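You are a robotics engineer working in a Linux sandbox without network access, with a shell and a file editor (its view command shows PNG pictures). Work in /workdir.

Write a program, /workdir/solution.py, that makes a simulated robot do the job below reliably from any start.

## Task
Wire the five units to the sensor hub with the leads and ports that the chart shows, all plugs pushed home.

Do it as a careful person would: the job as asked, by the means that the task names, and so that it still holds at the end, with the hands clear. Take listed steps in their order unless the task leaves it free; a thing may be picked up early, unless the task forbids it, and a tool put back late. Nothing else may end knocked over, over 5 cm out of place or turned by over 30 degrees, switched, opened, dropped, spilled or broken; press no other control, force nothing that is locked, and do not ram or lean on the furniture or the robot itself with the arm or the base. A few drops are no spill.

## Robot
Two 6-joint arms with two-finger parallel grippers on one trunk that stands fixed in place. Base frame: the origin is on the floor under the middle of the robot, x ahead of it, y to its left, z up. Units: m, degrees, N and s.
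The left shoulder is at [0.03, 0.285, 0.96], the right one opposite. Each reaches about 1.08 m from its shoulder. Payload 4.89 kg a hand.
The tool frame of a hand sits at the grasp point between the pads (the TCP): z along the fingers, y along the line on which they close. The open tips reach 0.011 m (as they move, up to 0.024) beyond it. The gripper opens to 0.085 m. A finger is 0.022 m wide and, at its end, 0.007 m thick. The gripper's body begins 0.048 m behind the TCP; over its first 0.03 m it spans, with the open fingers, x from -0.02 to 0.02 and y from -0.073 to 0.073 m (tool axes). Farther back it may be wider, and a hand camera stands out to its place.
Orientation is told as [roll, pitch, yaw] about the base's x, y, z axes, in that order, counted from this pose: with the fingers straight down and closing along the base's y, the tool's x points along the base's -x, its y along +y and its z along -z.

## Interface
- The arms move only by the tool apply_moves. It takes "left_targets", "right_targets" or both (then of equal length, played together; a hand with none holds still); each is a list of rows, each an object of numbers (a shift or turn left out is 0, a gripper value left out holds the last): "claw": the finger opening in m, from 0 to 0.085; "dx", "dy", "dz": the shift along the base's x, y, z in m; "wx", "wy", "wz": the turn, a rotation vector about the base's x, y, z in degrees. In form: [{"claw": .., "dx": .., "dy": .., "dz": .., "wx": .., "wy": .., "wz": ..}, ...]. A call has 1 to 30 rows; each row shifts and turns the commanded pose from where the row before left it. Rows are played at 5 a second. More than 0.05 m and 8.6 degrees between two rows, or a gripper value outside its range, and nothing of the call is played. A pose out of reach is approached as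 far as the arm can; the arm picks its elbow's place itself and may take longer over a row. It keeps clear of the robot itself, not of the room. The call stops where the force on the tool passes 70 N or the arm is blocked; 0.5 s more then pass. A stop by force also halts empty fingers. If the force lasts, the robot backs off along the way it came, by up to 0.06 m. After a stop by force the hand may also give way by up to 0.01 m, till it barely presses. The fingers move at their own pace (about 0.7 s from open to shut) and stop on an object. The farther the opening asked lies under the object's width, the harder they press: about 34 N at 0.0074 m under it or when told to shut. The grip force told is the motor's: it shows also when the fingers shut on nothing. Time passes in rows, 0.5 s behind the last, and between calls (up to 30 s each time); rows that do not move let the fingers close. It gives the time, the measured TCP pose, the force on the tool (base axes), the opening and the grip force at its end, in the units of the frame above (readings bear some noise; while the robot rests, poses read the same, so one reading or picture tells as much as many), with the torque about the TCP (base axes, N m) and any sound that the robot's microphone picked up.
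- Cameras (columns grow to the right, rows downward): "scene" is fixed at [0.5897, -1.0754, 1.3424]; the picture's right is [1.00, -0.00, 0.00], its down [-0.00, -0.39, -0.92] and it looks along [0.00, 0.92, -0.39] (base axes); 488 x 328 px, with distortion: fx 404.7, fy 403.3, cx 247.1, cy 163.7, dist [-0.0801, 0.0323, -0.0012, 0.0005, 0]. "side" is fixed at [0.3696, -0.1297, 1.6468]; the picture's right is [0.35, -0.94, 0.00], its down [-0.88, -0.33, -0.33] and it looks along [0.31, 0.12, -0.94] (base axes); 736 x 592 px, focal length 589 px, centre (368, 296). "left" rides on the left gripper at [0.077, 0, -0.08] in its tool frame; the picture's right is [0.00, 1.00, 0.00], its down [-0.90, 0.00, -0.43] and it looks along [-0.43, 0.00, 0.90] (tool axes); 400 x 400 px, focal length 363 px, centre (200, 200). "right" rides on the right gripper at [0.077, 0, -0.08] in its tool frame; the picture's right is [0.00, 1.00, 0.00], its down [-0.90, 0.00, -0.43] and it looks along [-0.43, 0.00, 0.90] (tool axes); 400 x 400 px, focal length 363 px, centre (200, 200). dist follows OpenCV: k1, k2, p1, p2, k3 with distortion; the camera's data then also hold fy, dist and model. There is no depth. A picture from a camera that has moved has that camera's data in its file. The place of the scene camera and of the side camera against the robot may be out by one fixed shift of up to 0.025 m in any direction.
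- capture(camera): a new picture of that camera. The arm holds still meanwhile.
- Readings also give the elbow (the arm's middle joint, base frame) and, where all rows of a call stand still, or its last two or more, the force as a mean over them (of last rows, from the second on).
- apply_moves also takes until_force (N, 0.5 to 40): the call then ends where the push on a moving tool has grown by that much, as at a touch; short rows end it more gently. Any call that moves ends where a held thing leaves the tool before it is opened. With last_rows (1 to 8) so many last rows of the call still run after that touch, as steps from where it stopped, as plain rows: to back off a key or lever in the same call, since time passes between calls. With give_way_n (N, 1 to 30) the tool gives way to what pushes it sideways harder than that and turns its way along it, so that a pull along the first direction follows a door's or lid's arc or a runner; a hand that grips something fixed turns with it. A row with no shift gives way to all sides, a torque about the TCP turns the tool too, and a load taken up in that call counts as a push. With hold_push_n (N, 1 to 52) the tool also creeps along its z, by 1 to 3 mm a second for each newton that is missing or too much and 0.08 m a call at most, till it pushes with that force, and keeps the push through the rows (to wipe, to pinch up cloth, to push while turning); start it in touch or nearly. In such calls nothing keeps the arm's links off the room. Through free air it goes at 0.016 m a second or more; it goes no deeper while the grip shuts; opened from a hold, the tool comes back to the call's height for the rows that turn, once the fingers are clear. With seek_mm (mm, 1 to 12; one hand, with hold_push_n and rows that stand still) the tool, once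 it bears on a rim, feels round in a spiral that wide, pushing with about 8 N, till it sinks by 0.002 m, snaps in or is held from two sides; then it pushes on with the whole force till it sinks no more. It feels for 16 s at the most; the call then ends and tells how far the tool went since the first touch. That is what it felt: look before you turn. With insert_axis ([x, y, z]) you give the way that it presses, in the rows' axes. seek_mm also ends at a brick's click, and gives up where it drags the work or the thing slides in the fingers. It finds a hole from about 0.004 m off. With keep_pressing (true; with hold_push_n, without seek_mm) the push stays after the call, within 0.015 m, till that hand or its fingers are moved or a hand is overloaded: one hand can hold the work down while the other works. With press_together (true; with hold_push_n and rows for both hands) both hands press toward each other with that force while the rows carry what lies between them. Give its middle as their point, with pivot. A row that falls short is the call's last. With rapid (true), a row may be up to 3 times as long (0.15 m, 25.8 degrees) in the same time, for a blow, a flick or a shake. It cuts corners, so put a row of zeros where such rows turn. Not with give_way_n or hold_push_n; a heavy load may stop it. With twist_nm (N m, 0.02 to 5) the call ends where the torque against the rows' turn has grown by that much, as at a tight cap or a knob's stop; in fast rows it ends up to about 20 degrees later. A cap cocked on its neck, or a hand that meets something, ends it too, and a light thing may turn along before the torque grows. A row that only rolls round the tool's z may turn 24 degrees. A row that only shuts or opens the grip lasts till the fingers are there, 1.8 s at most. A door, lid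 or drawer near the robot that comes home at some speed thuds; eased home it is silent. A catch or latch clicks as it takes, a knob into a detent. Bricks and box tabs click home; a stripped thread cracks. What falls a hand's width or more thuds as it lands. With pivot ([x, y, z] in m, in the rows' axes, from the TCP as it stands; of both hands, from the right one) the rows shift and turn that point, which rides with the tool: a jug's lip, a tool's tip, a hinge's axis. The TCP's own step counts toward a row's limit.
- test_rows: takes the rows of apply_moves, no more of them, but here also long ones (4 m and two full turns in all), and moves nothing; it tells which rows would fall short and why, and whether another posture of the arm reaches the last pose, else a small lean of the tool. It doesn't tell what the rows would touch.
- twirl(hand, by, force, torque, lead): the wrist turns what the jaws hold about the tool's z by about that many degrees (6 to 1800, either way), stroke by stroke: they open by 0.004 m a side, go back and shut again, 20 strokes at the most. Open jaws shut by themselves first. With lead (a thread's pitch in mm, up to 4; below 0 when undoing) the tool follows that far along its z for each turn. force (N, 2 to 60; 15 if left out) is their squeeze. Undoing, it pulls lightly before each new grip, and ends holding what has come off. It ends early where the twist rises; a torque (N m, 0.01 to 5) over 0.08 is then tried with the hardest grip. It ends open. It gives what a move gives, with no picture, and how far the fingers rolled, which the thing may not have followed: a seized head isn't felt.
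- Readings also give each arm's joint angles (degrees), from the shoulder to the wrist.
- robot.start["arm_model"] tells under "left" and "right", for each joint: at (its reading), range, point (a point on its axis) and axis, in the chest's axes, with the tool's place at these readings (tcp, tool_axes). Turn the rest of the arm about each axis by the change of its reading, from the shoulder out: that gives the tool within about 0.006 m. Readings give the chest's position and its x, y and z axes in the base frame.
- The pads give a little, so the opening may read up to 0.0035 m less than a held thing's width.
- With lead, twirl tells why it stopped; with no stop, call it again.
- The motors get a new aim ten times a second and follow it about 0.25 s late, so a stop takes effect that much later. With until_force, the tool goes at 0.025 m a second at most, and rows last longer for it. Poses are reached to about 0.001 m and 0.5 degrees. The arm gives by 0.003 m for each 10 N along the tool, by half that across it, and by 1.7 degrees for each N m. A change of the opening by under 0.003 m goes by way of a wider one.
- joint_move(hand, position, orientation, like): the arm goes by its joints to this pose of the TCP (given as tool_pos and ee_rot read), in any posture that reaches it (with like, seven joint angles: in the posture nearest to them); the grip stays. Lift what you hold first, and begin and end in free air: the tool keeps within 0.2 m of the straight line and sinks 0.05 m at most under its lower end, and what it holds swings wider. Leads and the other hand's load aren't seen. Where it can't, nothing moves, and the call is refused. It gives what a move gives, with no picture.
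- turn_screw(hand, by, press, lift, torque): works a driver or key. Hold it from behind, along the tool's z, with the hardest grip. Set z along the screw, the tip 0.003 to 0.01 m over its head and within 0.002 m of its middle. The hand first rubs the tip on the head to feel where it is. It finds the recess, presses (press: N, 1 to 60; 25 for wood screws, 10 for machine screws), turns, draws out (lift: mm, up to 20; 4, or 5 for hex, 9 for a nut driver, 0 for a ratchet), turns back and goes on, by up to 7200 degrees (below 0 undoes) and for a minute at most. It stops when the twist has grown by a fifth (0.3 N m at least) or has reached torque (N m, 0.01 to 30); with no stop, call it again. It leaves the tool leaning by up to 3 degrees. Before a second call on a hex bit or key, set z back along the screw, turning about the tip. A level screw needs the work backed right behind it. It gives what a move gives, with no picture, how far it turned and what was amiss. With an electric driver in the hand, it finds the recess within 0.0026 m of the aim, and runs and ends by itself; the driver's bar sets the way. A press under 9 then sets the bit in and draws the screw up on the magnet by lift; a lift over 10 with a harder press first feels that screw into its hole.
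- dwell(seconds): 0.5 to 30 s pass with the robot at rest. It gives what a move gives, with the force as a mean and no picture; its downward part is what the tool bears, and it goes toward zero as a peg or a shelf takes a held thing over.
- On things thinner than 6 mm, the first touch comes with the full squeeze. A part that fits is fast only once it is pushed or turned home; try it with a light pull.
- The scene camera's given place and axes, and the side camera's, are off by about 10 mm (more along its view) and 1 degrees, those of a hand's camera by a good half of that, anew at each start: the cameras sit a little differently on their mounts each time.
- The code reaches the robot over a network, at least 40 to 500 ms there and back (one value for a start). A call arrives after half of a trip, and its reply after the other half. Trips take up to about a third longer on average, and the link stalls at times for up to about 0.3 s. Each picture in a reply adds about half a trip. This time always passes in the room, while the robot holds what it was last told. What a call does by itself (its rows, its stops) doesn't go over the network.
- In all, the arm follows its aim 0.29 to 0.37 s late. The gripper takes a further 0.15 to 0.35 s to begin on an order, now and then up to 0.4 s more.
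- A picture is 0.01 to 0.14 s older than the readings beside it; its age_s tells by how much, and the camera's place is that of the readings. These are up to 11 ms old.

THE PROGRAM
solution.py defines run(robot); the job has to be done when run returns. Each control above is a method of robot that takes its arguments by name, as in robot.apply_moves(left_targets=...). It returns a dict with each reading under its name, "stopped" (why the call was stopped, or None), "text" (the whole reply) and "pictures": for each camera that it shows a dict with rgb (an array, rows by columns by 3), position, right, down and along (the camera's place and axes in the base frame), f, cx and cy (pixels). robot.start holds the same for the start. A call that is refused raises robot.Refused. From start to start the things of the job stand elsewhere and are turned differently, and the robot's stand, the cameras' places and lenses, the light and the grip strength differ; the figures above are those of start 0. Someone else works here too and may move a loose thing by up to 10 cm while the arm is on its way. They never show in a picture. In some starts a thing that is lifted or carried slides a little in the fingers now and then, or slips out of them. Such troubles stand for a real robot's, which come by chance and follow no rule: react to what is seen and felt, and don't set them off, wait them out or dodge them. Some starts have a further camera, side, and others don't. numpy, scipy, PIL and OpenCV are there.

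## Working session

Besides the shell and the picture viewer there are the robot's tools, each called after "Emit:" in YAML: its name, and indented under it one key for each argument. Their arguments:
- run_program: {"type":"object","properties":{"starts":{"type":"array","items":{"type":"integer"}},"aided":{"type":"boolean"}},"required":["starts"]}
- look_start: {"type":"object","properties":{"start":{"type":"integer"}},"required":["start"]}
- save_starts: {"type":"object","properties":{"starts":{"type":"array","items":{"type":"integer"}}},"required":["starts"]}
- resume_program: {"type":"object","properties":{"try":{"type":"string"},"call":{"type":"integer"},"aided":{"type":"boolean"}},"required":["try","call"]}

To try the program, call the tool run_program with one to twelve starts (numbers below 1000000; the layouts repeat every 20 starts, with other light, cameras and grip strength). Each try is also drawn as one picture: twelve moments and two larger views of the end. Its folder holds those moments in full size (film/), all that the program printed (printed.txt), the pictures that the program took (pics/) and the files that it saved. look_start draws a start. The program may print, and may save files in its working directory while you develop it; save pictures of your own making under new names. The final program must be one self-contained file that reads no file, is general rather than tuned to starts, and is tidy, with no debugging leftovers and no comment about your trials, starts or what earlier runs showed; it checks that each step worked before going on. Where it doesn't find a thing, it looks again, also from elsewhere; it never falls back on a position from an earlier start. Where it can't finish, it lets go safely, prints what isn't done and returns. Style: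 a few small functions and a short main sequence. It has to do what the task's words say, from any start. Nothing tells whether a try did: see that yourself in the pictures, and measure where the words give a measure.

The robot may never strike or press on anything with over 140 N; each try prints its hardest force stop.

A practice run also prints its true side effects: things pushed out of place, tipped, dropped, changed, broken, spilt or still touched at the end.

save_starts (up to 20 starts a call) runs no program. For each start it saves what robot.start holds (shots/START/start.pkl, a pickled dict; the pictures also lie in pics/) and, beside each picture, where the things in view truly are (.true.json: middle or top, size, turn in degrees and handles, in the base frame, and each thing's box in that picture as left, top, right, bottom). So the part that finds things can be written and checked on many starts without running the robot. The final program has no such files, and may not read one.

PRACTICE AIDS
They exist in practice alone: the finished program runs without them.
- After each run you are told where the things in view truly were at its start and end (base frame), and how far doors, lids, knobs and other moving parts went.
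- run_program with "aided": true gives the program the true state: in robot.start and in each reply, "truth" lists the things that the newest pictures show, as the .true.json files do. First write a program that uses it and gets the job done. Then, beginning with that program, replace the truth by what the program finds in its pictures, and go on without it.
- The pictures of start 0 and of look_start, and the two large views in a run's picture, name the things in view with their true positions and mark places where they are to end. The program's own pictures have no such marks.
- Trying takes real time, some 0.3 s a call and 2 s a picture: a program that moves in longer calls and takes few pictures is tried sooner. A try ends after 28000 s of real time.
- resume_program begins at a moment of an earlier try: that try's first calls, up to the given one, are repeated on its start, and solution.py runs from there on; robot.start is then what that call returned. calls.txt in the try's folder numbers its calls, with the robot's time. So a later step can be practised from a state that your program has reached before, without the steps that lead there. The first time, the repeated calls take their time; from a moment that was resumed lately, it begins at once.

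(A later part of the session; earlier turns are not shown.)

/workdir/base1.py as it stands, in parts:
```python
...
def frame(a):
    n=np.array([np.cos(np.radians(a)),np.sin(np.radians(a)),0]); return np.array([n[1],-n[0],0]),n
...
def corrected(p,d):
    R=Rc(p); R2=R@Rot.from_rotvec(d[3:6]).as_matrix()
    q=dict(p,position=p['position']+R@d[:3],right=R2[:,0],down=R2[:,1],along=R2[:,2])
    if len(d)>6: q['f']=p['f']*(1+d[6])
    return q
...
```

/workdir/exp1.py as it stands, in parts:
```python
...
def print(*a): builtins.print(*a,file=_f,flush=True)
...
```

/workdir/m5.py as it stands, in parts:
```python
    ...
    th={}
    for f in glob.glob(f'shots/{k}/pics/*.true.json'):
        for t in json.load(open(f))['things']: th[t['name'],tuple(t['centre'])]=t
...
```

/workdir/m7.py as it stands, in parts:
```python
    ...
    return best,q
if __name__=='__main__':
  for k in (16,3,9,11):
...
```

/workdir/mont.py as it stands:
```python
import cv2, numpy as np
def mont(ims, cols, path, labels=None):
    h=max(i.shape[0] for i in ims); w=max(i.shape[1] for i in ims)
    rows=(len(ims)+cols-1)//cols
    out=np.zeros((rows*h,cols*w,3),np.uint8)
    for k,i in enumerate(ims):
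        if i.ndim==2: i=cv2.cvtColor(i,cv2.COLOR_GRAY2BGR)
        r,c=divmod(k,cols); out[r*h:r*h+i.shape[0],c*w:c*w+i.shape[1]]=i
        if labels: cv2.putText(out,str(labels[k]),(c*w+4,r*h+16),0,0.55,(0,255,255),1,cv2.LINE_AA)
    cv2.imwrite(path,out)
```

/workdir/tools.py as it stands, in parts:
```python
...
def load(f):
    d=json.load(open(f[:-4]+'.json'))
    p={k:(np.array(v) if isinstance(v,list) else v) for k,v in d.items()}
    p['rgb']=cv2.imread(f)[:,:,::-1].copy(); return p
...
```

```bash
cd /workdir && python3 - <<'E'
from plug import *
ims=[]
u,n=frame(45)
for k in [0,4,6,7,8,13,17,18]:
    cal=pickle.load(open(f'v/cal{k}.pkl','rb'))
    L=[corrected(p,cal['d']) for p in pickle.load(open(f'runs/003_start{k}/log.pkl','rb'))['log']]
    X=cal['X']; X=X[np.abs(X[:,2]-0.78)<0.002]; o=X[np.argsort(X@u)][4]-0.04*Z
    if k in (0,7,13,17): ims+=[L[0]['rgb'][::-1,::-1,::-1],L[1]['rgb'][::-1,::-1,::-1]]
mont(ims,4,'v/a.png')
E
```

```text
(no output)
```

View /workdir/v/a.png

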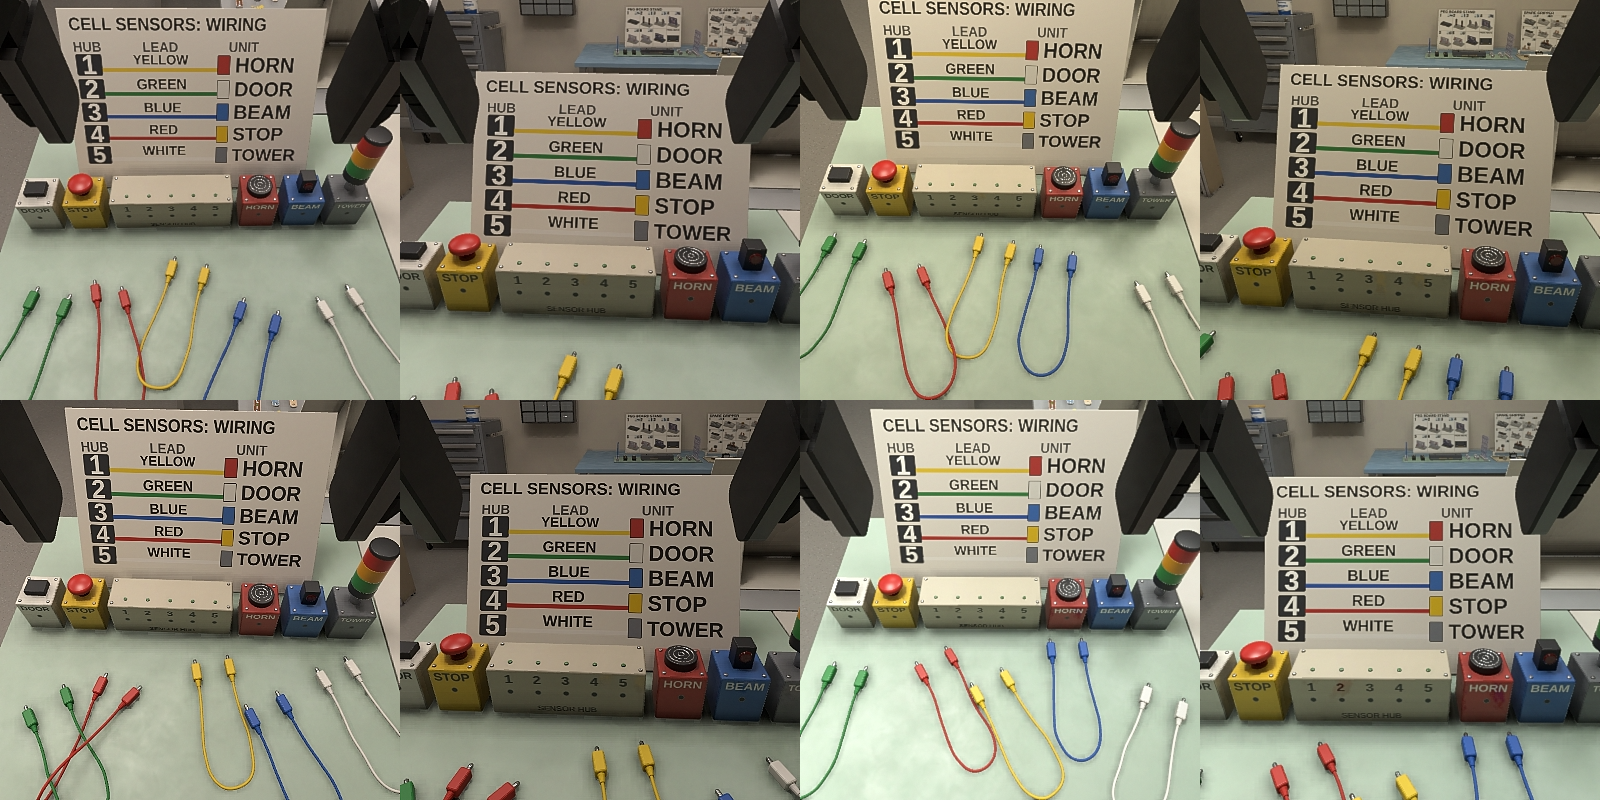

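```bash
mkdir -p /workdir/src && cd /workdir && cat > src/a_core.py <<'E'
"""Wires five units to a sensor hub as the chart behind them shows, with the right arm and its camera.

Once the ports are measured, all places are in the bench frame: the origin lies on the mat under the
hub, x points into the ports, y to the left and z up. A tool attitude is (yaw, tilt, roll) and a plug
pose is (x, y, z, yaw, pitch), with the pin pointing along the yaw. Units are m, degrees and N.
"""
import copy
import itertools

import cv2
import numpy as np
from scipy import ndimage
from scipy.optimize import least_squares, linear_sum_assignment
from scipy.spatial import cKDTree
from scipy.spatial.transform import Rotation

AHEAD, LEFT, UP = np.eye(3)
FINGERS_DOWN = np.diag([-1.0, 1.0, -1.0])
SHOULDER = np.array([0.03, -0.285, 0.96])
CAMERA = np.array([0.077, 0.0, -0.08])          # in the tool frame
CAMERA_AXIS = np.array([-0.4306, 0.0, 0.9025])
FINGERTIP = 0.0235                              # beyond the TCP, with the fingers nearly shut
WIDE, NARROW = 0.085, 0.023                     # finger openings for looking and for picking
TILT = 15.0                                     # keeps the gripper's body off the units at a port

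COLOURS = ("red", "yellow", "green", "blue", "white")
PLUG_WIDTH, PLUG_HALF_LENGTH, PIN_LENGTH = 0.014, 0.013, 0.011
PORT_HEIGHT = 0.04
OPEN_X = -0.2                                   # plugged leads do not hang out this far from the row


class Failed(Exception):
    """The job cannot go on."""


# ---------------------------------------------------------------- geometry

def spin(yaw):
    return Rotation.from_euler("z", yaw, degrees=True).as_matrix()


def rotation(yaw, tilt=0.0, roll=0.0):
    """The axes of something that heads along yaw, with its nose raised by tilt."""
    return Rotation.from_euler("yxz", np.stack(np.broadcast_arrays(-tilt, roll, yaw), -1), degrees=True).as_matrix()


def tool_axes(attitude):
    return rotation(*attitude) @ FINGERS_DOWN


def heading(vector):
    return np.degrees(np.arctan2(vector[..., 1], vector[..., 0]))


def wrap(angle, about=0.0):
    return (angle - about + 180) % 360 - 180 + about


def length(vector):
    return np.linalg.norm(vector, axis=-1)


def grid(*ranges):
    return np.stack(np.meshgrid(*ranges, indexing="ij"), -1)


class View:
    """A picture, with the camera's position and axes (right, down, along)."""

    def __init__(self, picture):
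        self.rgb = picture["rgb"]
        self.position = np.array(picture["position"], float)
        self.axes = np.array([picture["right"], picture["down"], picture["along"]], float).T
        self.focal = np.array([picture["f"], picture.get("fy", picture["f"])])
        self.centre = np.array([picture["cx"], picture["cy"]])
        self.distortion = picture.get("dist")
        red, green, blue = cv2.split(np.log(cv2.GaussianBlur(self.rgb.astype(np.float32), (0, 0), 0.6) + 8))
        self.tint = cv2.merge([red - green, blue - green, green])
        self.labels = None

    def remounted(self, error):
        """This view with the camera shifted and turned, in its own axes, by its mounting error."""
        view = copy.copy(self)
        view.position = self.position + self.axes @ error[:3]
        view.axes = self.axes @ Rotation.from_rotvec(error[3:]).as_matrix()
        return view

    def project(self, points):
        local = (points - self.position) @ self.axes
        flat = local[..., :2] / np.maximum(local[..., 2:], 1e-3)
        if self.distortion is not None:
            square = np.minimum((flat ** 2).sum(-1, keepdims=True), 2.0)
            flat = flat * (1 + square * (self.distortion[0] + square * self.distortion[1]))
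        return flat * self.focal + self.centre

    def rays(self, pixels):
        rays = np.c_[(np.reshape(pixels, (-1, 2)) - self.centre) / self.focal, np.ones(np.size(pixels) // 2)]
        return rays @ self.axes.T / length(rays)[:, None]

    def sample(self, image, points, mode=cv2.INTER_LINEAR, outside=0.0):
        """The image's values where a two-dimensional array of points is seen."""
        return cv2.remap(image, self.project(points).astype(np.float32), None, mode, borderValue=(outside,) * 3)

    def mask(self, colour):
        return (self.labels == COLOURS.index(colour) + 1).astype(np.float32)
E
cat > src/c_see.py <<'E'


# ---------------------------------------------------------------- seeing leads and plugs

def label_leads(view, mat_tint):
    """For each pixel: 0 for the background, else the place of its colour in COLOURS, counted from 1."""
    tint = view.tint - np.float32(mat_tint)
    on_mat = (length(tint[..., :2]) < 0.05) & (tint[..., 2] > -0.7)
    if on_mat.mean() > 0.15:
        tint = tint - np.median(tint[on_mat], axis=0)
    red, blue, light = cv2.split(tint)
    labels = np.select([light < -2.0, (red > 0.42) & (blue > -0.45), (red > 0) & (blue < -0.4),
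                        (red < -0.27) & (blue < -0.1), (red < 0.08) & (blue > 0.27)], [0, 1, 2, 3, 4], 0)
    white = (red > 0.05) & (red < 0.2) & (blue > -0.03) & (blue < 0.13) & (light > -0.7)
    white &= ~ndimage.binary_dilation(labels > 0, iterations=2)
    patches, _ = ndimage.label(white, np.ones((3, 3)))
    labels[white & (np.bincount(patches.ravel())[patches] >= 12)] = 5
    return labels.astype(np.uint8)


def ring(x, radius):
    angles = np.arange(12) * np.pi / 6
    return np.c_[np.full(12, x), radius * np.cos(angles), radius * np.sin(angles)]


def plug_parts():
    """The corner points of a plug's convex parts: its rounded body, its boot and a stub of cable."""
    bevel = np.array([d for d in itertools.product((0, 1), repeat=3) if any(d)])
    corner = np.array([0.011, 0.005, 0.005]) + 0.002 * bevel / length(bevel)[:, None]
    body = np.concatenate([corner * signs for signs in itertools.product((-1, 1), repeat=3)])
    return body, np.r_[ring(-0.013, 0.0045), ring(-0.0235, 0.003)], np.r_[ring(-0.02, 0.002), ring(-0.032, 0.002)]


PLUG_PARTS = plug_parts()


def outline(view, pose):
    """Points of a plug (in its own frame) that lie on its outline in this view, with the outline's normals."""
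    axes = rotation(*pose[3:])
    pixels = [view.project(pose[:3] + part @ axes.T).astype(np.float32) for part in PLUG_PARTS]
    hulls = [cv2.convexHull(p, returnPoints=False)[:, 0] for p in pixels]
    points, normals = [], []
    for k, (part, pixel, hull) in enumerate(zip(PLUG_PARTS, pixels, hulls)):
        ends = np.r_[hull, hull[0]]
        edges = np.diff(pixel[ends], axis=0)
        run = np.r_[0, np.cumsum(length(edges))]
        for at in np.arange(0, run[-1], 0.0012 * view.focal[0] / length(pose[:3] - view.position)):
            i = np.searchsorted(run, at, "right") - 1
            share = (at - run[i]) / (run[i + 1] - run[i])
            point = part[ends[i]] + share * (part[ends[i + 1]] - part[ends[i]])
            spot = tuple(map(float, pixel[ends[i]] + share * edges[i]))
            hidden = any(cv2.pointPolygonTest(pixels[j][hulls[j]], spot, False) > 0 for j in range(3) if j != k)
            if not hidden and point[0] > -0.031:
                points.append(point)
                normals.append(edges[i, ::-1] * [1, -1] / length(edges[i]))
    return np.array(points), np.array(normals)


def fit_plug(view, image, pose, spans, steps, trust=0.0):
    """The pose within spans of the given one whose outline has the most contrast, and that contrast (0 to 1).

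    Spans and steps are along the plug's own x, y and z, and in yaw and pitch. Trust favours small changes.
    """
    points, normals = outline(view, pose)
    changes = grid(*[np.linspace(-s, s, 2 * round(s / d) + 1) for s, d in zip(spans, steps)]).reshape(-1, 5)
    poses = pose + np.c_[changes[:, :3] @ rotation(*pose[3:]).T, changes[:, 3:]]
    pixels = view.project(poses[:, None, :3] + points @ rotation(poses[:, 3], poses[:, 4]).transpose(0, 2, 1))
    inner, outer = (cv2.remap(image, (pixels + side * normals).astype(np.float32), None, cv2.INTER_LINEAR,
                              borderMode=cv2.BORDER_REPLICATE) for side in (-1.3, 1.3))
    step = length(np.atleast_3d(inner - outer))
    contrast = (step / (step + 0.25)).mean(1)
    best = np.argmax(contrast - trust * np.log1p(((changes / [0.003, 0.0015, 0.003, 7, 7]) ** 2).sum(1)))
    return poses[best], contrast[best]


def lying_plug(view, colour, place, yaws):
    """The best fit of a plug that lies on the mat near a place with about one of these yaws, and its quality."""
    image = 0.25 * cv2.GaussianBlur(view.mask(colour), (0, 0), 0.7)
    fits = [fit_plug(view, image, np.array([*place[:2], PLUG_WIDTH / 2, yaw, 0]),
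                     (0.006, 0.003, 0, 10, 0), (0.0015, 0.0015, 1, 10, 1)) for yaw in yaws]
    pose, _ = max(fits, key=lambda fit: fit[1])
    pose, contrast = fit_plug(view, image, pose, (0.0015, 0.0015, 0, 8, 0), (0.0005, 0.0005, 1, 2, 1))
    return pose, contrast / 0.5
E
cat src/a_core.py src/c_see.py > lib.py
cat > t1.py <<'E'
from lib import *
import pickle,glob,json,time
from mont import mont
np.set_printoptions(precision=4,suppress=True,linewidth=170)
def truth(k):
    th={}
    for f in glob.glob(f'shots/{k}/pics/*.true.json'):
        for t in json.load(open(f))['things']:
            if 'plug' in t['name']: th[tuple(t['centre'])]=t
    return list(th.values())
def tobench(v,o,a):
    v.position=spin(a).T@(v.position-o); v.axes=spin(a).T@v.axes; return v
def cal(k):
    c=pickle.load(open(f'v/cal{k}.pkl','rb')); X=c['X']; X=X[np.abs(X[:,2]-0.78)<0.002]; o=X[np.argsort(-X@spin(45)[:,1])][4]-0.04*UP
    V=[tobench(View(p).remounted(c['d'][:6]),o,45) for p in pickle.load(open(f'runs/003_start{k}/log.pkl','rb'))['log']]
    mats=np.array([np.median(v.tint[60:250,60:340].reshape(-1,3),0) for v in V[12:]]); mat=np.median(mats,0)
    for v in V: v.labels=label_leads(v,mat)
    return V,o,mats
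PAL=np.array([[0,0,0],[0,0,255],[0,255,255],[0,200,0],[255,80,0],[255,255,255]],np.uint8)
if __name__=='__main__':
  ims=[]
  for k in [0,4,6,7,8,13,17,18]:
    V,o,mats=cal(k); print(k,mats.std(0))
    ims+=[PAL[V[i].labels][::-1,::-1] for i in (12,14)]
    E=[];t0=time.time()
    for vi,v in enumerate(V[12:]):
        for t in truth(k):
            c=spin(45).T@(np.array(t['centre'])-o); uv=v.project(c)
            if not(25<uv[0]<375 and 25<uv[1]<235): continue
            pose,q=lying_plug(v,t['name'].split()[0],c+np.random.randn(3)*0.0015,np.arange(0,360,30))
            e=spin(pose[3]).T@(pose[:3]-c)
            E.append([vi,COLOURS.index(t['name'].split()[0]),*(e[:2]*1000),wrap(pose[3]-(t['yaw']+90-45)),q])
    E=np.array(E); print(len(E),(time.time()-t0)/len(E),'mean',E[:,2:].mean(0),'sd',E[:,2:].std(0)); print(E[(np.abs(E[:,2:4]).max(1)>2)|(np.abs(E[:,4])>5)|(E[:,5]<0.72)])
  mont(ims,4,'v/a.png')
E
python3 t1.py
```

```text
0 [0.0025 0.0036 0.0563]
25 0.14812405586242675 mean [ 0.5079 -0.4728  0.24    0.84  ] sd [0.3101 0.3307 0.9069 0.0505]
[[ 7.      4.      0.9624 -1.1015 -1.      0.7183]
 [ 7.      3.      0.644  -0.1865  1.      0.6981]]
4 [0.0035 0.0051 0.0709]
17 0.20745176427504597 mean [ 0.7004 -0.1151 -0.1765  0.817 ] sd [0.5707 0.7034 0.9843 0.0517]
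[[8.     4.     0.1012 0.4357 1.     0.6725]]
6 [0.0038 0.004  0.1129]
11 0.20039010047912598 mean [ 0.0323 -0.9071 -0.1818  0.8057] sd [0.7069 0.4932 0.8332 0.0999]
[[ 8.      4.      0.4547 -0.6998 -1.      0.513 ]]
7 [0.0022 0.0027 0.0517]
11 0.18546206300908868 mean [ 1.089  -0.4681 -0.0909  0.8264] sd [0.2468 0.3156 0.9    0.044 ]
[]
8 [0.0019 0.0027 0.0634]
24 0.21576586365699768 mean [-0.484   0.8862  0.      0.8419] sd [0.4817 0.52   0.8165 0.0617]
[[ 7.      4.     -1.3031  1.5009  0.      0.6729]
 [ 8.      4.     -0.6591  1.9987  0.      0.6857]]
13 [0.0024 0.0032 0.0671]
15 0.2064240614573161 mean [ 1.2889 -0.4976 -7.0667  0.8493] sd [ 0.367   0.5888 35.1197  0.0381]
[[  3.       0.       1.4112  -0.0637  39.       0.8376]
 [  4.       0.       1.1923   0.0804  39.       0.8204]
 [  4.       0.       1.2029   0.2386 -89.       0.8241]
 [  5.       0.       0.867    0.8603 -91.       0.7953]]
17 [0.0028 0.0022 0.0769]
18 0.22251183456844753 mean [0.5027 0.4555 0.3889 0.8412] sd [0.3422 0.3308 0.8259 0.0505]
[[ 3.      0.      0.7238 -0.2816 -1.      0.699 ]]
18 [0.0031 0.0027 0.0571]
22 0.2316436550833962 mean [-0.0806 -0.045  -0.0909  0.8008] sd [0.465  0.341  0.7329 0.0551]
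[[ 3.      2.     -0.1671 -0.2492  0.      0.6792]
 [ 4.      2.     -0.113  -0.4405  0.      0.6929]
 [ 5.      2.     -0.059   0.0297  0.      0.695 ]]
```

View /workdir/v/a.png

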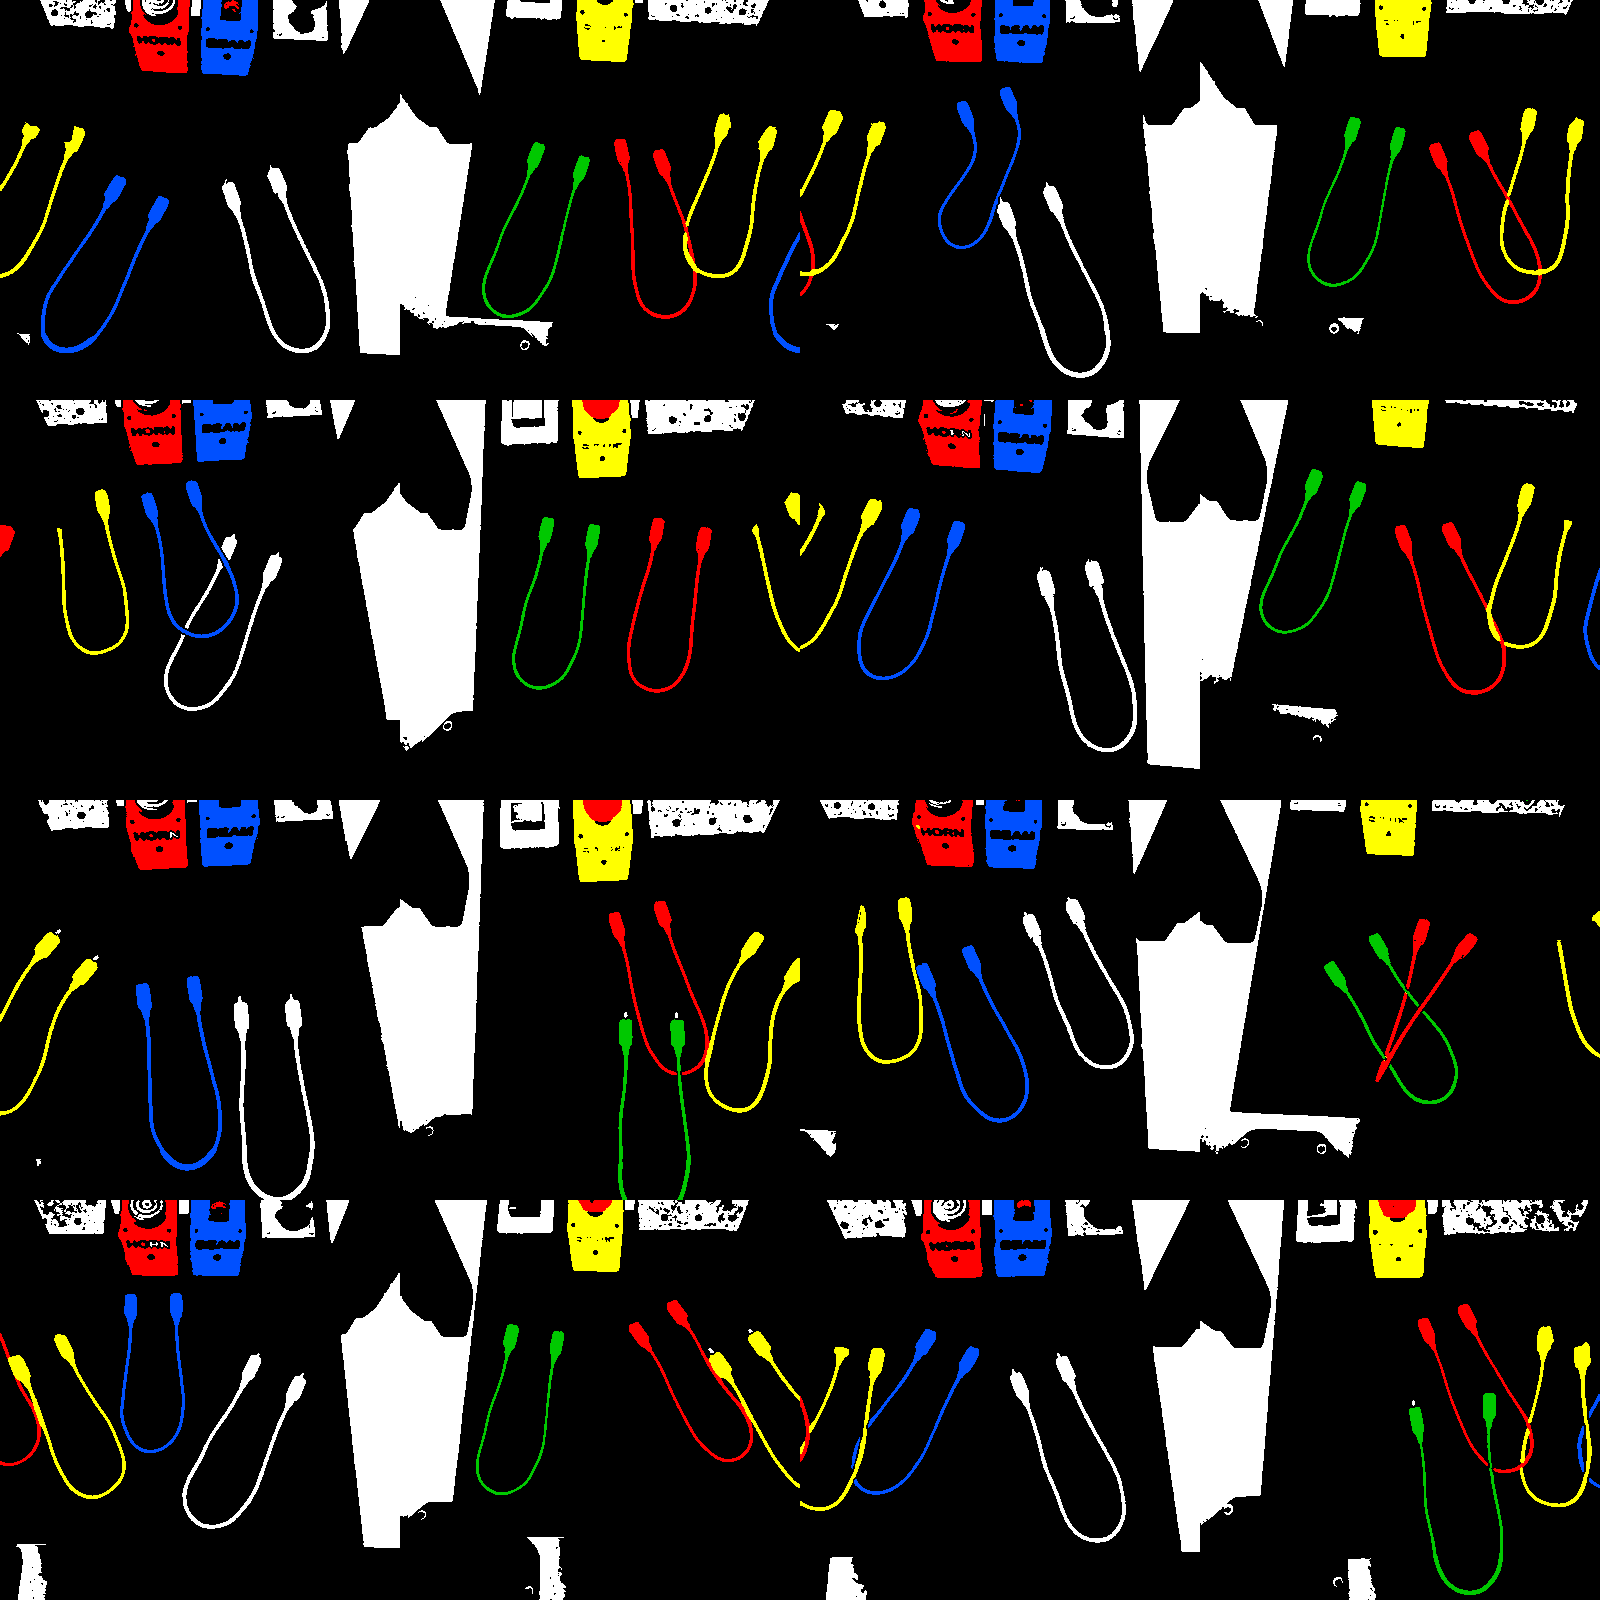

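```bash
cd /workdir && cat > t2.py <<'E'
from t1 import *
def held(v,pose):
    img=v.tint*np.float32([3,3,1])
    p,q=fit_plug(v,img,pose,(0.008,0.0008,0.01,0,24),(0.0016,0.0008,0.0008,1,4),0.015)
    d=p-pose
    p2,q=fit_plug(v,img,p,(0.0016,0.0006,0.001,0,4),(0.0004,0.0003,0.00025,1,1),0.015)
    return p2,q
if __name__=='__main__':
  for k in (16,3,9,11):
    D=pickle.load(open(f'runs/005_start{k}/log.pkl','rb'))
    for i,l in enumerate(D['log']):
        s=f"{k} {i} {l['colour']:6s}"
        for j in (1,2,4):
            v=View(l['pics'][j]); t,R=l['tools'][j]; th=np.radians(l['tilt'])
            ax=R@[-np.cos(th),0,np.sin(th)]; pose=np.r_[t+R@l['hold'],heading(ax),np.degrees(np.arcsin(ax[2]))]
            t0=time.time(); p,q=held(v,pose); b=rotation(*pose[3:]).T@(p-pose)[:3]
            s+=' | %5.1f %4.1f %5.1f %5.1f q%.2f'%(*(b*1000),p[4]-pose[4],q)
        print(s)
  print(time.time()-t0)
E
python3 t2.py
```

```text
16 0 green  |   1.2 -0.0  -1.0   1.0 q0.82 |   2.0 -0.3  -1.1   0.0 q0.85 |   5.2 -0.8  -3.6   6.0 q0.85
16 1 green  |   0.4 -0.0  -0.5   1.0 q0.83 |   1.2 -0.3  -0.2   0.0 q0.85 |   1.2 -0.3  -0.7   2.0 q0.86
16 2 red    |   0.4  0.0  -0.5   1.0 q0.86 |   1.2 -0.3  -0.8   1.0 q0.87 |   0.4  0.0  -0.3   1.0 q0.87
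16 3 red    |   0.4  0.0  -0.8   1.0 q0.85 |   0.8 -0.0  -0.5   0.0 q0.87 |   1.2 -0.3  -0.2   1.0 q0.87
16 4 yellow |  -0.0  0.3  -0.2   0.0 q0.86 |   1.6  0.0  -0.8   1.0 q0.87 |   0.4 -0.3   0.3   2.0 q0.88
16 5 yellow |   2.4 -0.5  -1.3   1.0 q0.86 |   0.4 -0.3  -0.5   0.0 q0.88 |   0.8 -0.3  -0.5   2.0 q0.88
16 6 blue   |   0.0  0.0   0.6   7.0 q0.84 |   0.9 -0.3   0.1   7.0 q0.85 |  -1.2 -0.0   2.0   5.0 q0.83
16 7 blue   |   2.0 -0.5  -2.1   4.0 q0.84 |   0.8 -0.3  -0.2   1.0 q0.83 |   2.0 -0.3  -1.3   4.0 q0.84
16 8 white  |  -1.2  0.0   0.8   1.0 q0.68 |   3.9 -0.5  -2.7   6.0 q0.70 |   2.0 -0.8  -2.1   5.0 q0.67
16 9 white  |   1.2 -0.3  -1.0   3.0 q0.68 |   3.9 -0.5  -2.6   5.0 q0.59 |   0.9 -0.3  -0.9   4.0 q0.64
3 0 green  |   2.4  0.5  -1.8   2.0 q0.84 |   4.1  0.5  -2.4   4.0 q0.87 |   5.2  0.3  -3.0   6.0 q0.87
3 1 green  |   4.1  1.1  -2.6   5.0 q0.85 |   7.6  1.1  -4.8   8.0 q0.86 |   5.2  0.3  -2.7   5.0 q0.86
3 2 red    |   2.5  0.0  -1.5   4.0 q0.87 |   2.4  0.5  -1.3   2.0 q0.88 |   3.6  0.3  -1.9   4.0 q0.88
3 3 red    |   0.4  0.8  -0.3   1.0 q0.79 |   1.6  0.8  -0.6   3.0 q0.79 |   2.4  0.5  -1.9   1.0 q0.87
3 4 yellow |   1.6  0.8  -0.2   0.0 q0.79 |   2.4  0.8  -1.6  -1.0 q0.78 |   2.4  0.3  -1.3   4.0 q0.82
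3 5 yellow |   0.4  0.8  -0.2  -1.0 q0.85 |   1.6  0.8  -0.8   1.0 q0.87 |   1.6  0.5  -0.8   1.0 q0.88
3 6 blue   |   2.5 -0.5  10.0  21.0 q0.46 |   1.1  0.5  10.4  17.0 q0.40 |  -7.3  0.8   7.8 -22.0 q0.47
3 7 blue   |   3.6  0.3  -1.9  -3.0 q0.82 |   4.8  0.3  -2.3  -4.0 q0.85 |   3.6  0.3  -0.9  -3.0 q0.85
3 8 white  |   3.6  0.3  -2.1   7.0 q0.75 |   2.9  0.5  -0.9   5.0 q0.69 |   2.5  0.3  -0.9   5.0 q0.68
3 9 white  |   3.2  0.8  -2.5   4.0 q0.73 |   4.8  1.1  -3.6   6.0 q0.68 |   4.8  0.0  -4.2   7.0 q0.64
9 0 green  |   3.6  0.3  -3.0   4.0 q0.85 |   2.0  0.3  -1.3   0.0 q0.86 |   2.0  0.5  -1.3   1.0 q0.85
9 1 green  |   2.0  0.3  -1.3   1.0 q0.83 |   3.6  0.8  -2.7   1.0 q0.84 |   3.6  0.5  -2.1   4.0 q0.86
9 2 red    |   2.0  0.5  -0.5   1.0 q0.83 |   1.2  1.1  -4.7  -8.0 q0.72 |   5.1  1.1 -10.8  -6.0 q0.82
9 3 red    |   0.4  0.5  -0.2   2.0 q0.87 |   0.4  0.8  -0.2   1.0 q0.88 |   0.8  0.8  -0.5   1.0 q0.86
9 4 yellow |   0.4  0.3   0.0   1.0 q0.86 |   0.8  0.8  -0.5   0.0 q0.87 |   0.4  0.5   0.3   1.0 q0.88
9 5 yellow |  -0.4  0.8   0.2   0.0 q0.87 |   1.2  0.5  -0.1   0.0 q0.88 |   2.0  0.8  -0.5   4.0 q0.88
9 6 blue   |   1.6  0.5  -0.0  -8.0 q0.81 |   2.4  0.3  -1.8   2.0 q0.86 |   1.2  0.5  -1.0   2.0 q0.84
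9 7 blue   |   8.4  0.8   9.2   9.0 q0.56 |   8.0  0.8   8.9  12.0 q0.57 |   7.5  0.3   9.9   6.0 q0.52
9 8 white  |   2.4  0.8  -2.1   5.0 q0.70 |   3.6  0.8  -3.0   6.0 q0.59 |   4.0  0.3  -3.1   7.0 q0.65
9 9 white  |   2.0  0.8  -2.1   5.0 q0.70 |   4.1  0.8  -2.6   6.0 q0.61 |   5.2  0.5  -3.6   6.0 q0.64
11 0 green  |   1.2  0.5  -1.0   1.0 q0.84 |   2.8 -0.0  -1.8   1.0 q0.85 |   3.2 -0.0  -1.9   4.0 q0.85
11 1 green  |   2.5  1.1  -2.4   4.0 q0.83 |   2.4  0.5  -1.3   1.0 q0.85 |   2.4 -0.0  -2.1   6.0 q0.86
11 2 red    |   1.6  0.3  -1.7   3.0 q0.86 |   0.4  0.8  -0.5   0.0 q0.87 |   3.6 -0.0  -3.0   5.0 q0.88
11 3 red    |   1.6  0.8  -1.7   5.0 q0.81 |   2.0  0.5  -1.1   1.0 q0.79 |   3.6 -0.0  -3.0   5.0 q0.83
11 4 yellow |  -1.2  0.0  -1.1  -1.0 q0.76 |   9.4  0.5  -3.4 -28.0 q0.68 |   7.0 -0.3   0.6 -22.0 q0.60
11 5 yellow |   0.0  0.5  -0.0   0.0 q0.86 |  -0.0  0.8   0.6   1.0 q0.88 |   0.0 -0.0   0.5   2.0 q0.87
11 6 blue   |   2.4 -0.0  -2.1   4.0 q0.82 |   1.2  0.0  -1.0   2.0 q0.84 |   0.8  0.0  -0.5   2.0 q0.84
11 7 blue   |   0.8  0.5  -0.7   2.0 q0.76 |   2.5 -0.0  -2.4   4.0 q0.79 |   2.4 -0.0  -2.1   5.0 q0.78
11 8 white  |   0.0  0.0   0.0   3.0 q0.72 |   3.6 -0.0  -2.7   5.0 q0.71 |  -2.3  0.5   0.7   5.0 q0.74
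11 9 white  |   2.0  0.8  -1.9   4.0 q0.71 |   2.0  0.8  -1.9   4.0 q0.63 |   5.9  0.3  -4.6   8.0 q0.64
0.45883655548095703
```

```bash
cd /workdir && python3 - <<'E'
s=open('src/c_see.py').read()
i=s.index('def fit_plug(')
s=s[:i]+'''def fit_plug(view, image, pose, spans, steps, trust=0.0, gripped=False):
    """The pose near the given one whose outline has the most contrast in the image, and that contrast (0 to 1).

    The search spans and steps are along the plug's own x, y and z, and in yaw and pitch. Trust favours small
    changes. The flanks of a gripped plug are left out, since the fingers have edges of their own there.
    """
    points, normals = outline(view, pose)
    used = ~(gripped & (np.abs(points[:, 1]) > 0.0066))
    points, normals, change = points[used], normals[used], np.zeros(5)
    for spans, steps in ((spans, steps), (np.sign(spans) * steps, np.divide(steps, 3))):
        changes = change + grid(*[np.linspace(-s, s, 2 * round(s / d) + 1) for s, d in zip(spans, steps)]).reshape(-1, 5)
        poses = pose + np.c_[changes[:, :3] @ rotation(*pose[3:]).T, changes[:, 3:]]
        pixels = view.project(poses[:, None, :3] + points @ rotation(poses[:, 3], poses[:, 4]).transpose(0, 2, 1))
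        inner, outer = (cv2.remap(image, (pixels + side * normals).astype(np.float32), None, cv2.INTER_LINEAR,
                                  borderMode=cv2.BORDER_REPLICATE) for side in (-1.3, 1.3))
        step = length(np.atleast_3d(inner - outer))
        contrast = (step / (step + 0.25)).mean(1)
        best = np.argmax(contrast - trust * np.log1p(((changes / [0.003, 0.0015, 0.003, 7, 7]) ** 2).sum(1)))
        change = changes[best]
    return poses[best], contrast[best]


def lying_plug(view, colour, place, yaws):
    """The best fit of a plug that lies on the mat near a place with about one of these yaws, and its quality."""
    image = 0.25 * cv2.GaussianBlur(view.mask(colour), (0, 0), 0.7)
    fits = [fit_plug(view, image, np.array([*place[:2], PLUG_WIDTH / 2, yaw, 0]),
                     (0.006, 0.003, 0, 14, 0), (0.0015, 0.0015, 1, 7, 1)) for yaw in yaws]
    pose, contrast = max(fits, key=lambda fit: fit[1])
    return pose, contrast / 0.5


def gripped_plug(view, pose):
    """The true pose of a plug between the fingers that is thought to have this pose, and the fit's contrast."""
    return fit_plug(view, view.tint * np.float32([3, 3, 1]), pose, (0.008, 0.0009, 0.01, 0, 27),
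                    (0.0016, 0.0009, 0.0008, 1, 3), trust=0.025, gripped=True)
'''
open('src/c_see.py','w').write(s)
s=open('t2.py').read()
s=s.replace('p,q=held(v,pose)','p,q=gripped_plug(v,pose)')
open('t2.py','w').write(s)
E
cat src/a_core.py src/c_see.py > lib.py; python3 t2.py
```

```text
16 0 green  |  -0.0  0.0  -0.3   1.0 q0.82 |   1.1 -0.3  -0.3  -1.0 q0.86 |   0.5 -0.3   0.0   0.0 q0.86
16 1 green  |   0.0  0.0  -0.3   1.0 q0.83 |   1.1 -0.3   0.0   0.0 q0.88 |   0.5 -0.3  -0.3   2.0 q0.87
16 2 red    |  -0.0  0.0  -0.3   1.0 q0.87 |   0.0  0.0   0.0   0.0 q0.89 |   0.0  0.0   0.0   1.0 q0.89
16 3 red    |  -1.1 -0.0   0.3   0.0 q0.86 |   0.5 -0.0  -0.3   0.0 q0.88 |   0.0 -0.0   0.6   1.0 q0.88
16 4 yellow |  -0.0  0.3  -0.3   1.0 q0.86 |   0.5  0.3  -0.0   0.0 q0.88 |   0.5 -0.3   0.3   2.0 q0.89
16 5 yellow |   1.1 -0.6  -0.9   1.0 q0.86 |   0.5 -0.3  -0.5   0.0 q0.89 |   0.0  0.0   0.0   2.0 q0.89
16 6 blue   |  -0.0  0.0   0.8   5.0 q0.84 |  -0.5 -0.0   1.4   4.0 q0.86 |  -0.5 -0.3   1.7   6.0 q0.85
16 7 blue   |  -1.1 -0.3   0.0   0.0 q0.84 |  -0.0  0.0   0.6   0.0 q0.83 |   0.5 -0.0  -0.0   1.0 q0.84
16 8 white  |  -0.5 -0.3   0.3   2.0 q0.67 |   3.7 -0.6  -2.5   5.0 q0.70 |   0.5 -0.6  -0.9   4.0 q0.63
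16 9 white  |   0.0  0.0   0.0   1.0 q0.65 |  -0.5 -0.3   0.9  -1.0 q0.49 |  -1.1 -0.0   0.5   1.0 q0.60
3 0 green  |   0.5  0.6  -0.5   1.0 q0.84 |   2.1  0.6  -0.9   1.0 q0.89 |   0.5  0.3   0.5   1.0 q0.88
3 1 green  |   0.5  1.2  -0.0   1.0 q0.86 |   2.1  1.2  -0.9   1.0 q0.90 |   0.5  0.6   0.6   1.0 q0.88
3 2 red    |   0.5  0.0  -0.3   1.0 q0.87 |   1.6  0.3  -0.9   1.0 q0.90 |   0.5  0.3   0.3   1.0 q0.90
3 3 red    |   0.5  0.6  -0.3   1.0 q0.80 |   1.1  0.6  -0.3   1.0 q0.84 |   0.5  0.6  -0.8  -1.0 q0.87
3 4 yellow |  -0.0  0.9   0.8  -1.0 q0.73 |   0.0 -0.0   1.4  -6.0 q0.76 |   0.5 -0.0  -0.3   1.0 q0.85
3 5 yellow |   0.5  0.9  -0.5   0.0 q0.86 |   0.5  0.9  -0.0   0.0 q0.89 |   0.5  0.6  -0.3   0.0 q0.90
3 6 blue   |   9.6  0.9   8.4   3.0 q0.53 |   6.4 -1.2  10.5  -4.0 q0.43 |   5.3  1.2   9.1  12.0 q0.50
3 7 blue   |   2.1  0.3  -0.9  -3.0 q0.85 |   2.7  0.3  -0.8  -5.0 q0.87 |   2.1  0.3  -0.0  -4.0 q0.83
3 8 white  |   0.5  0.3   0.3   3.0 q0.75 |   1.1  0.6   0.3   3.0 q0.74 |   2.1  0.3  -0.9   5.0 q0.65
3 9 white  |   0.0  0.9  -0.3   1.0 q0.70 |   0.5  1.2  -0.3   1.0 q0.64 |   0.5  0.3  -0.9   1.0 q0.63
9 0 green  |   0.5  0.3  -0.3   0.0 q0.85 |   0.5  0.3  -0.3  -1.0 q0.88 |   0.5  0.6  -0.0   0.0 q0.87
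9 1 green  |   0.5  0.3  -0.3   0.0 q0.86 |   0.5  0.6  -0.5  -1.0 q0.87 |   1.1  0.3   0.0   1.0 q0.87
9 2 red    |   1.1  0.6   0.3   0.0 q0.87 |   0.5  1.2  -4.4  -7.0 q0.76 |  -2.1  0.9  -3.9 -10.0 q0.82
9 3 red    |   0.0  0.6   0.0   1.0 q0.90 |   0.0  0.9   0.0   1.0 q0.90 |   0.5  0.9  -0.3   1.0 q0.88
9 4 yellow |   0.5 -0.0  -0.0   2.0 q0.86 |   0.5  0.6  -0.3  -1.0 q0.88 |   0.5  0.6  -0.0   2.0 q0.90
9 5 yellow |  -0.0  0.6  -0.3   1.0 q0.88 |   1.1  0.6  -0.3   1.0 q0.91 |   1.1  0.9   0.3   2.0 q0.90
9 6 blue   |  -0.5  0.9   1.7  -8.0 q0.77 |   0.5  0.3  -0.3   0.0 q0.88 |  -0.0  0.6   0.0   0.0 q0.86
9 7 blue   |   7.5  1.8   9.7   7.0 q0.62 |   8.5  0.3   8.6  12.0 q0.63 |   8.5  0.6   9.2   8.0 q0.49
9 8 white  |  -1.1  0.6   0.8   0.0 q0.67 |  -0.5  0.6   0.5   0.0 q0.54 |  -0.5  0.3   0.5   2.0 q0.63
9 9 white  |  -1.1  0.9   0.6   0.0 q0.67 |   0.5  0.6   0.3   2.0 q0.58 |  -0.5  0.6   0.8   1.0 q0.60
11 0 green  |   1.1  0.3  -0.9   1.0 q0.83 |   0.5  0.3  -0.0  -1.0 q0.87 |   1.1  0.3  -0.0   1.0 q0.86
11 1 green  |   0.5  0.9  -0.9   2.0 q0.84 |   0.5  0.6   0.0   0.0 q0.88 |   0.0  0.3  -0.3   3.0 q0.86
11 2 red    |   0.5  0.3  -0.9   1.0 q0.88 |   0.5  0.6  -0.8   0.0 q0.89 |   0.5  0.3  -0.5   1.0 q0.90
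11 3 red    |   0.5  0.3  -0.3   0.0 q0.75 |   0.5  0.6   0.0   0.0 q0.78 |   0.0  0.3  -0.0   0.0 q0.84
11 4 yellow |  -1.6 -0.0  -0.8  -1.0 q0.75 |   8.0  0.3  -1.1 -30.0 q0.75 |   7.5  0.6  -6.1 -29.0 q0.74
11 5 yellow |  -0.0  0.3   0.0   1.0 q0.87 |   0.5  0.6   0.0   2.0 q0.90 |   0.5  0.3  -0.0   2.0 q0.89
11 6 blue   |   0.0  0.0   0.0   1.0 q0.82 |   0.5  0.0  -0.3   1.0 q0.86 |   0.5 -0.0  -0.3   2.0 q0.86
11 7 blue   |  -0.0  0.3  -0.3   2.0 q0.70 |   0.5 -0.0  -0.3   1.0 q0.75 |   0.5  0.6   0.0  -1.0 q0.77
11 8 white  |  -0.5 -0.0   0.3   2.0 q0.72 |   2.1 -0.0  -1.7   4.0 q0.71 |  -1.6  0.3   0.6   5.0 q0.78
11 9 white  |  -1.1  0.9   0.6   1.0 q0.68 |  -0.5  0.6   0.3   0.0 q0.56 |  -0.0  0.6  -0.3   2.0 q0.60
0.16765189170837402
```

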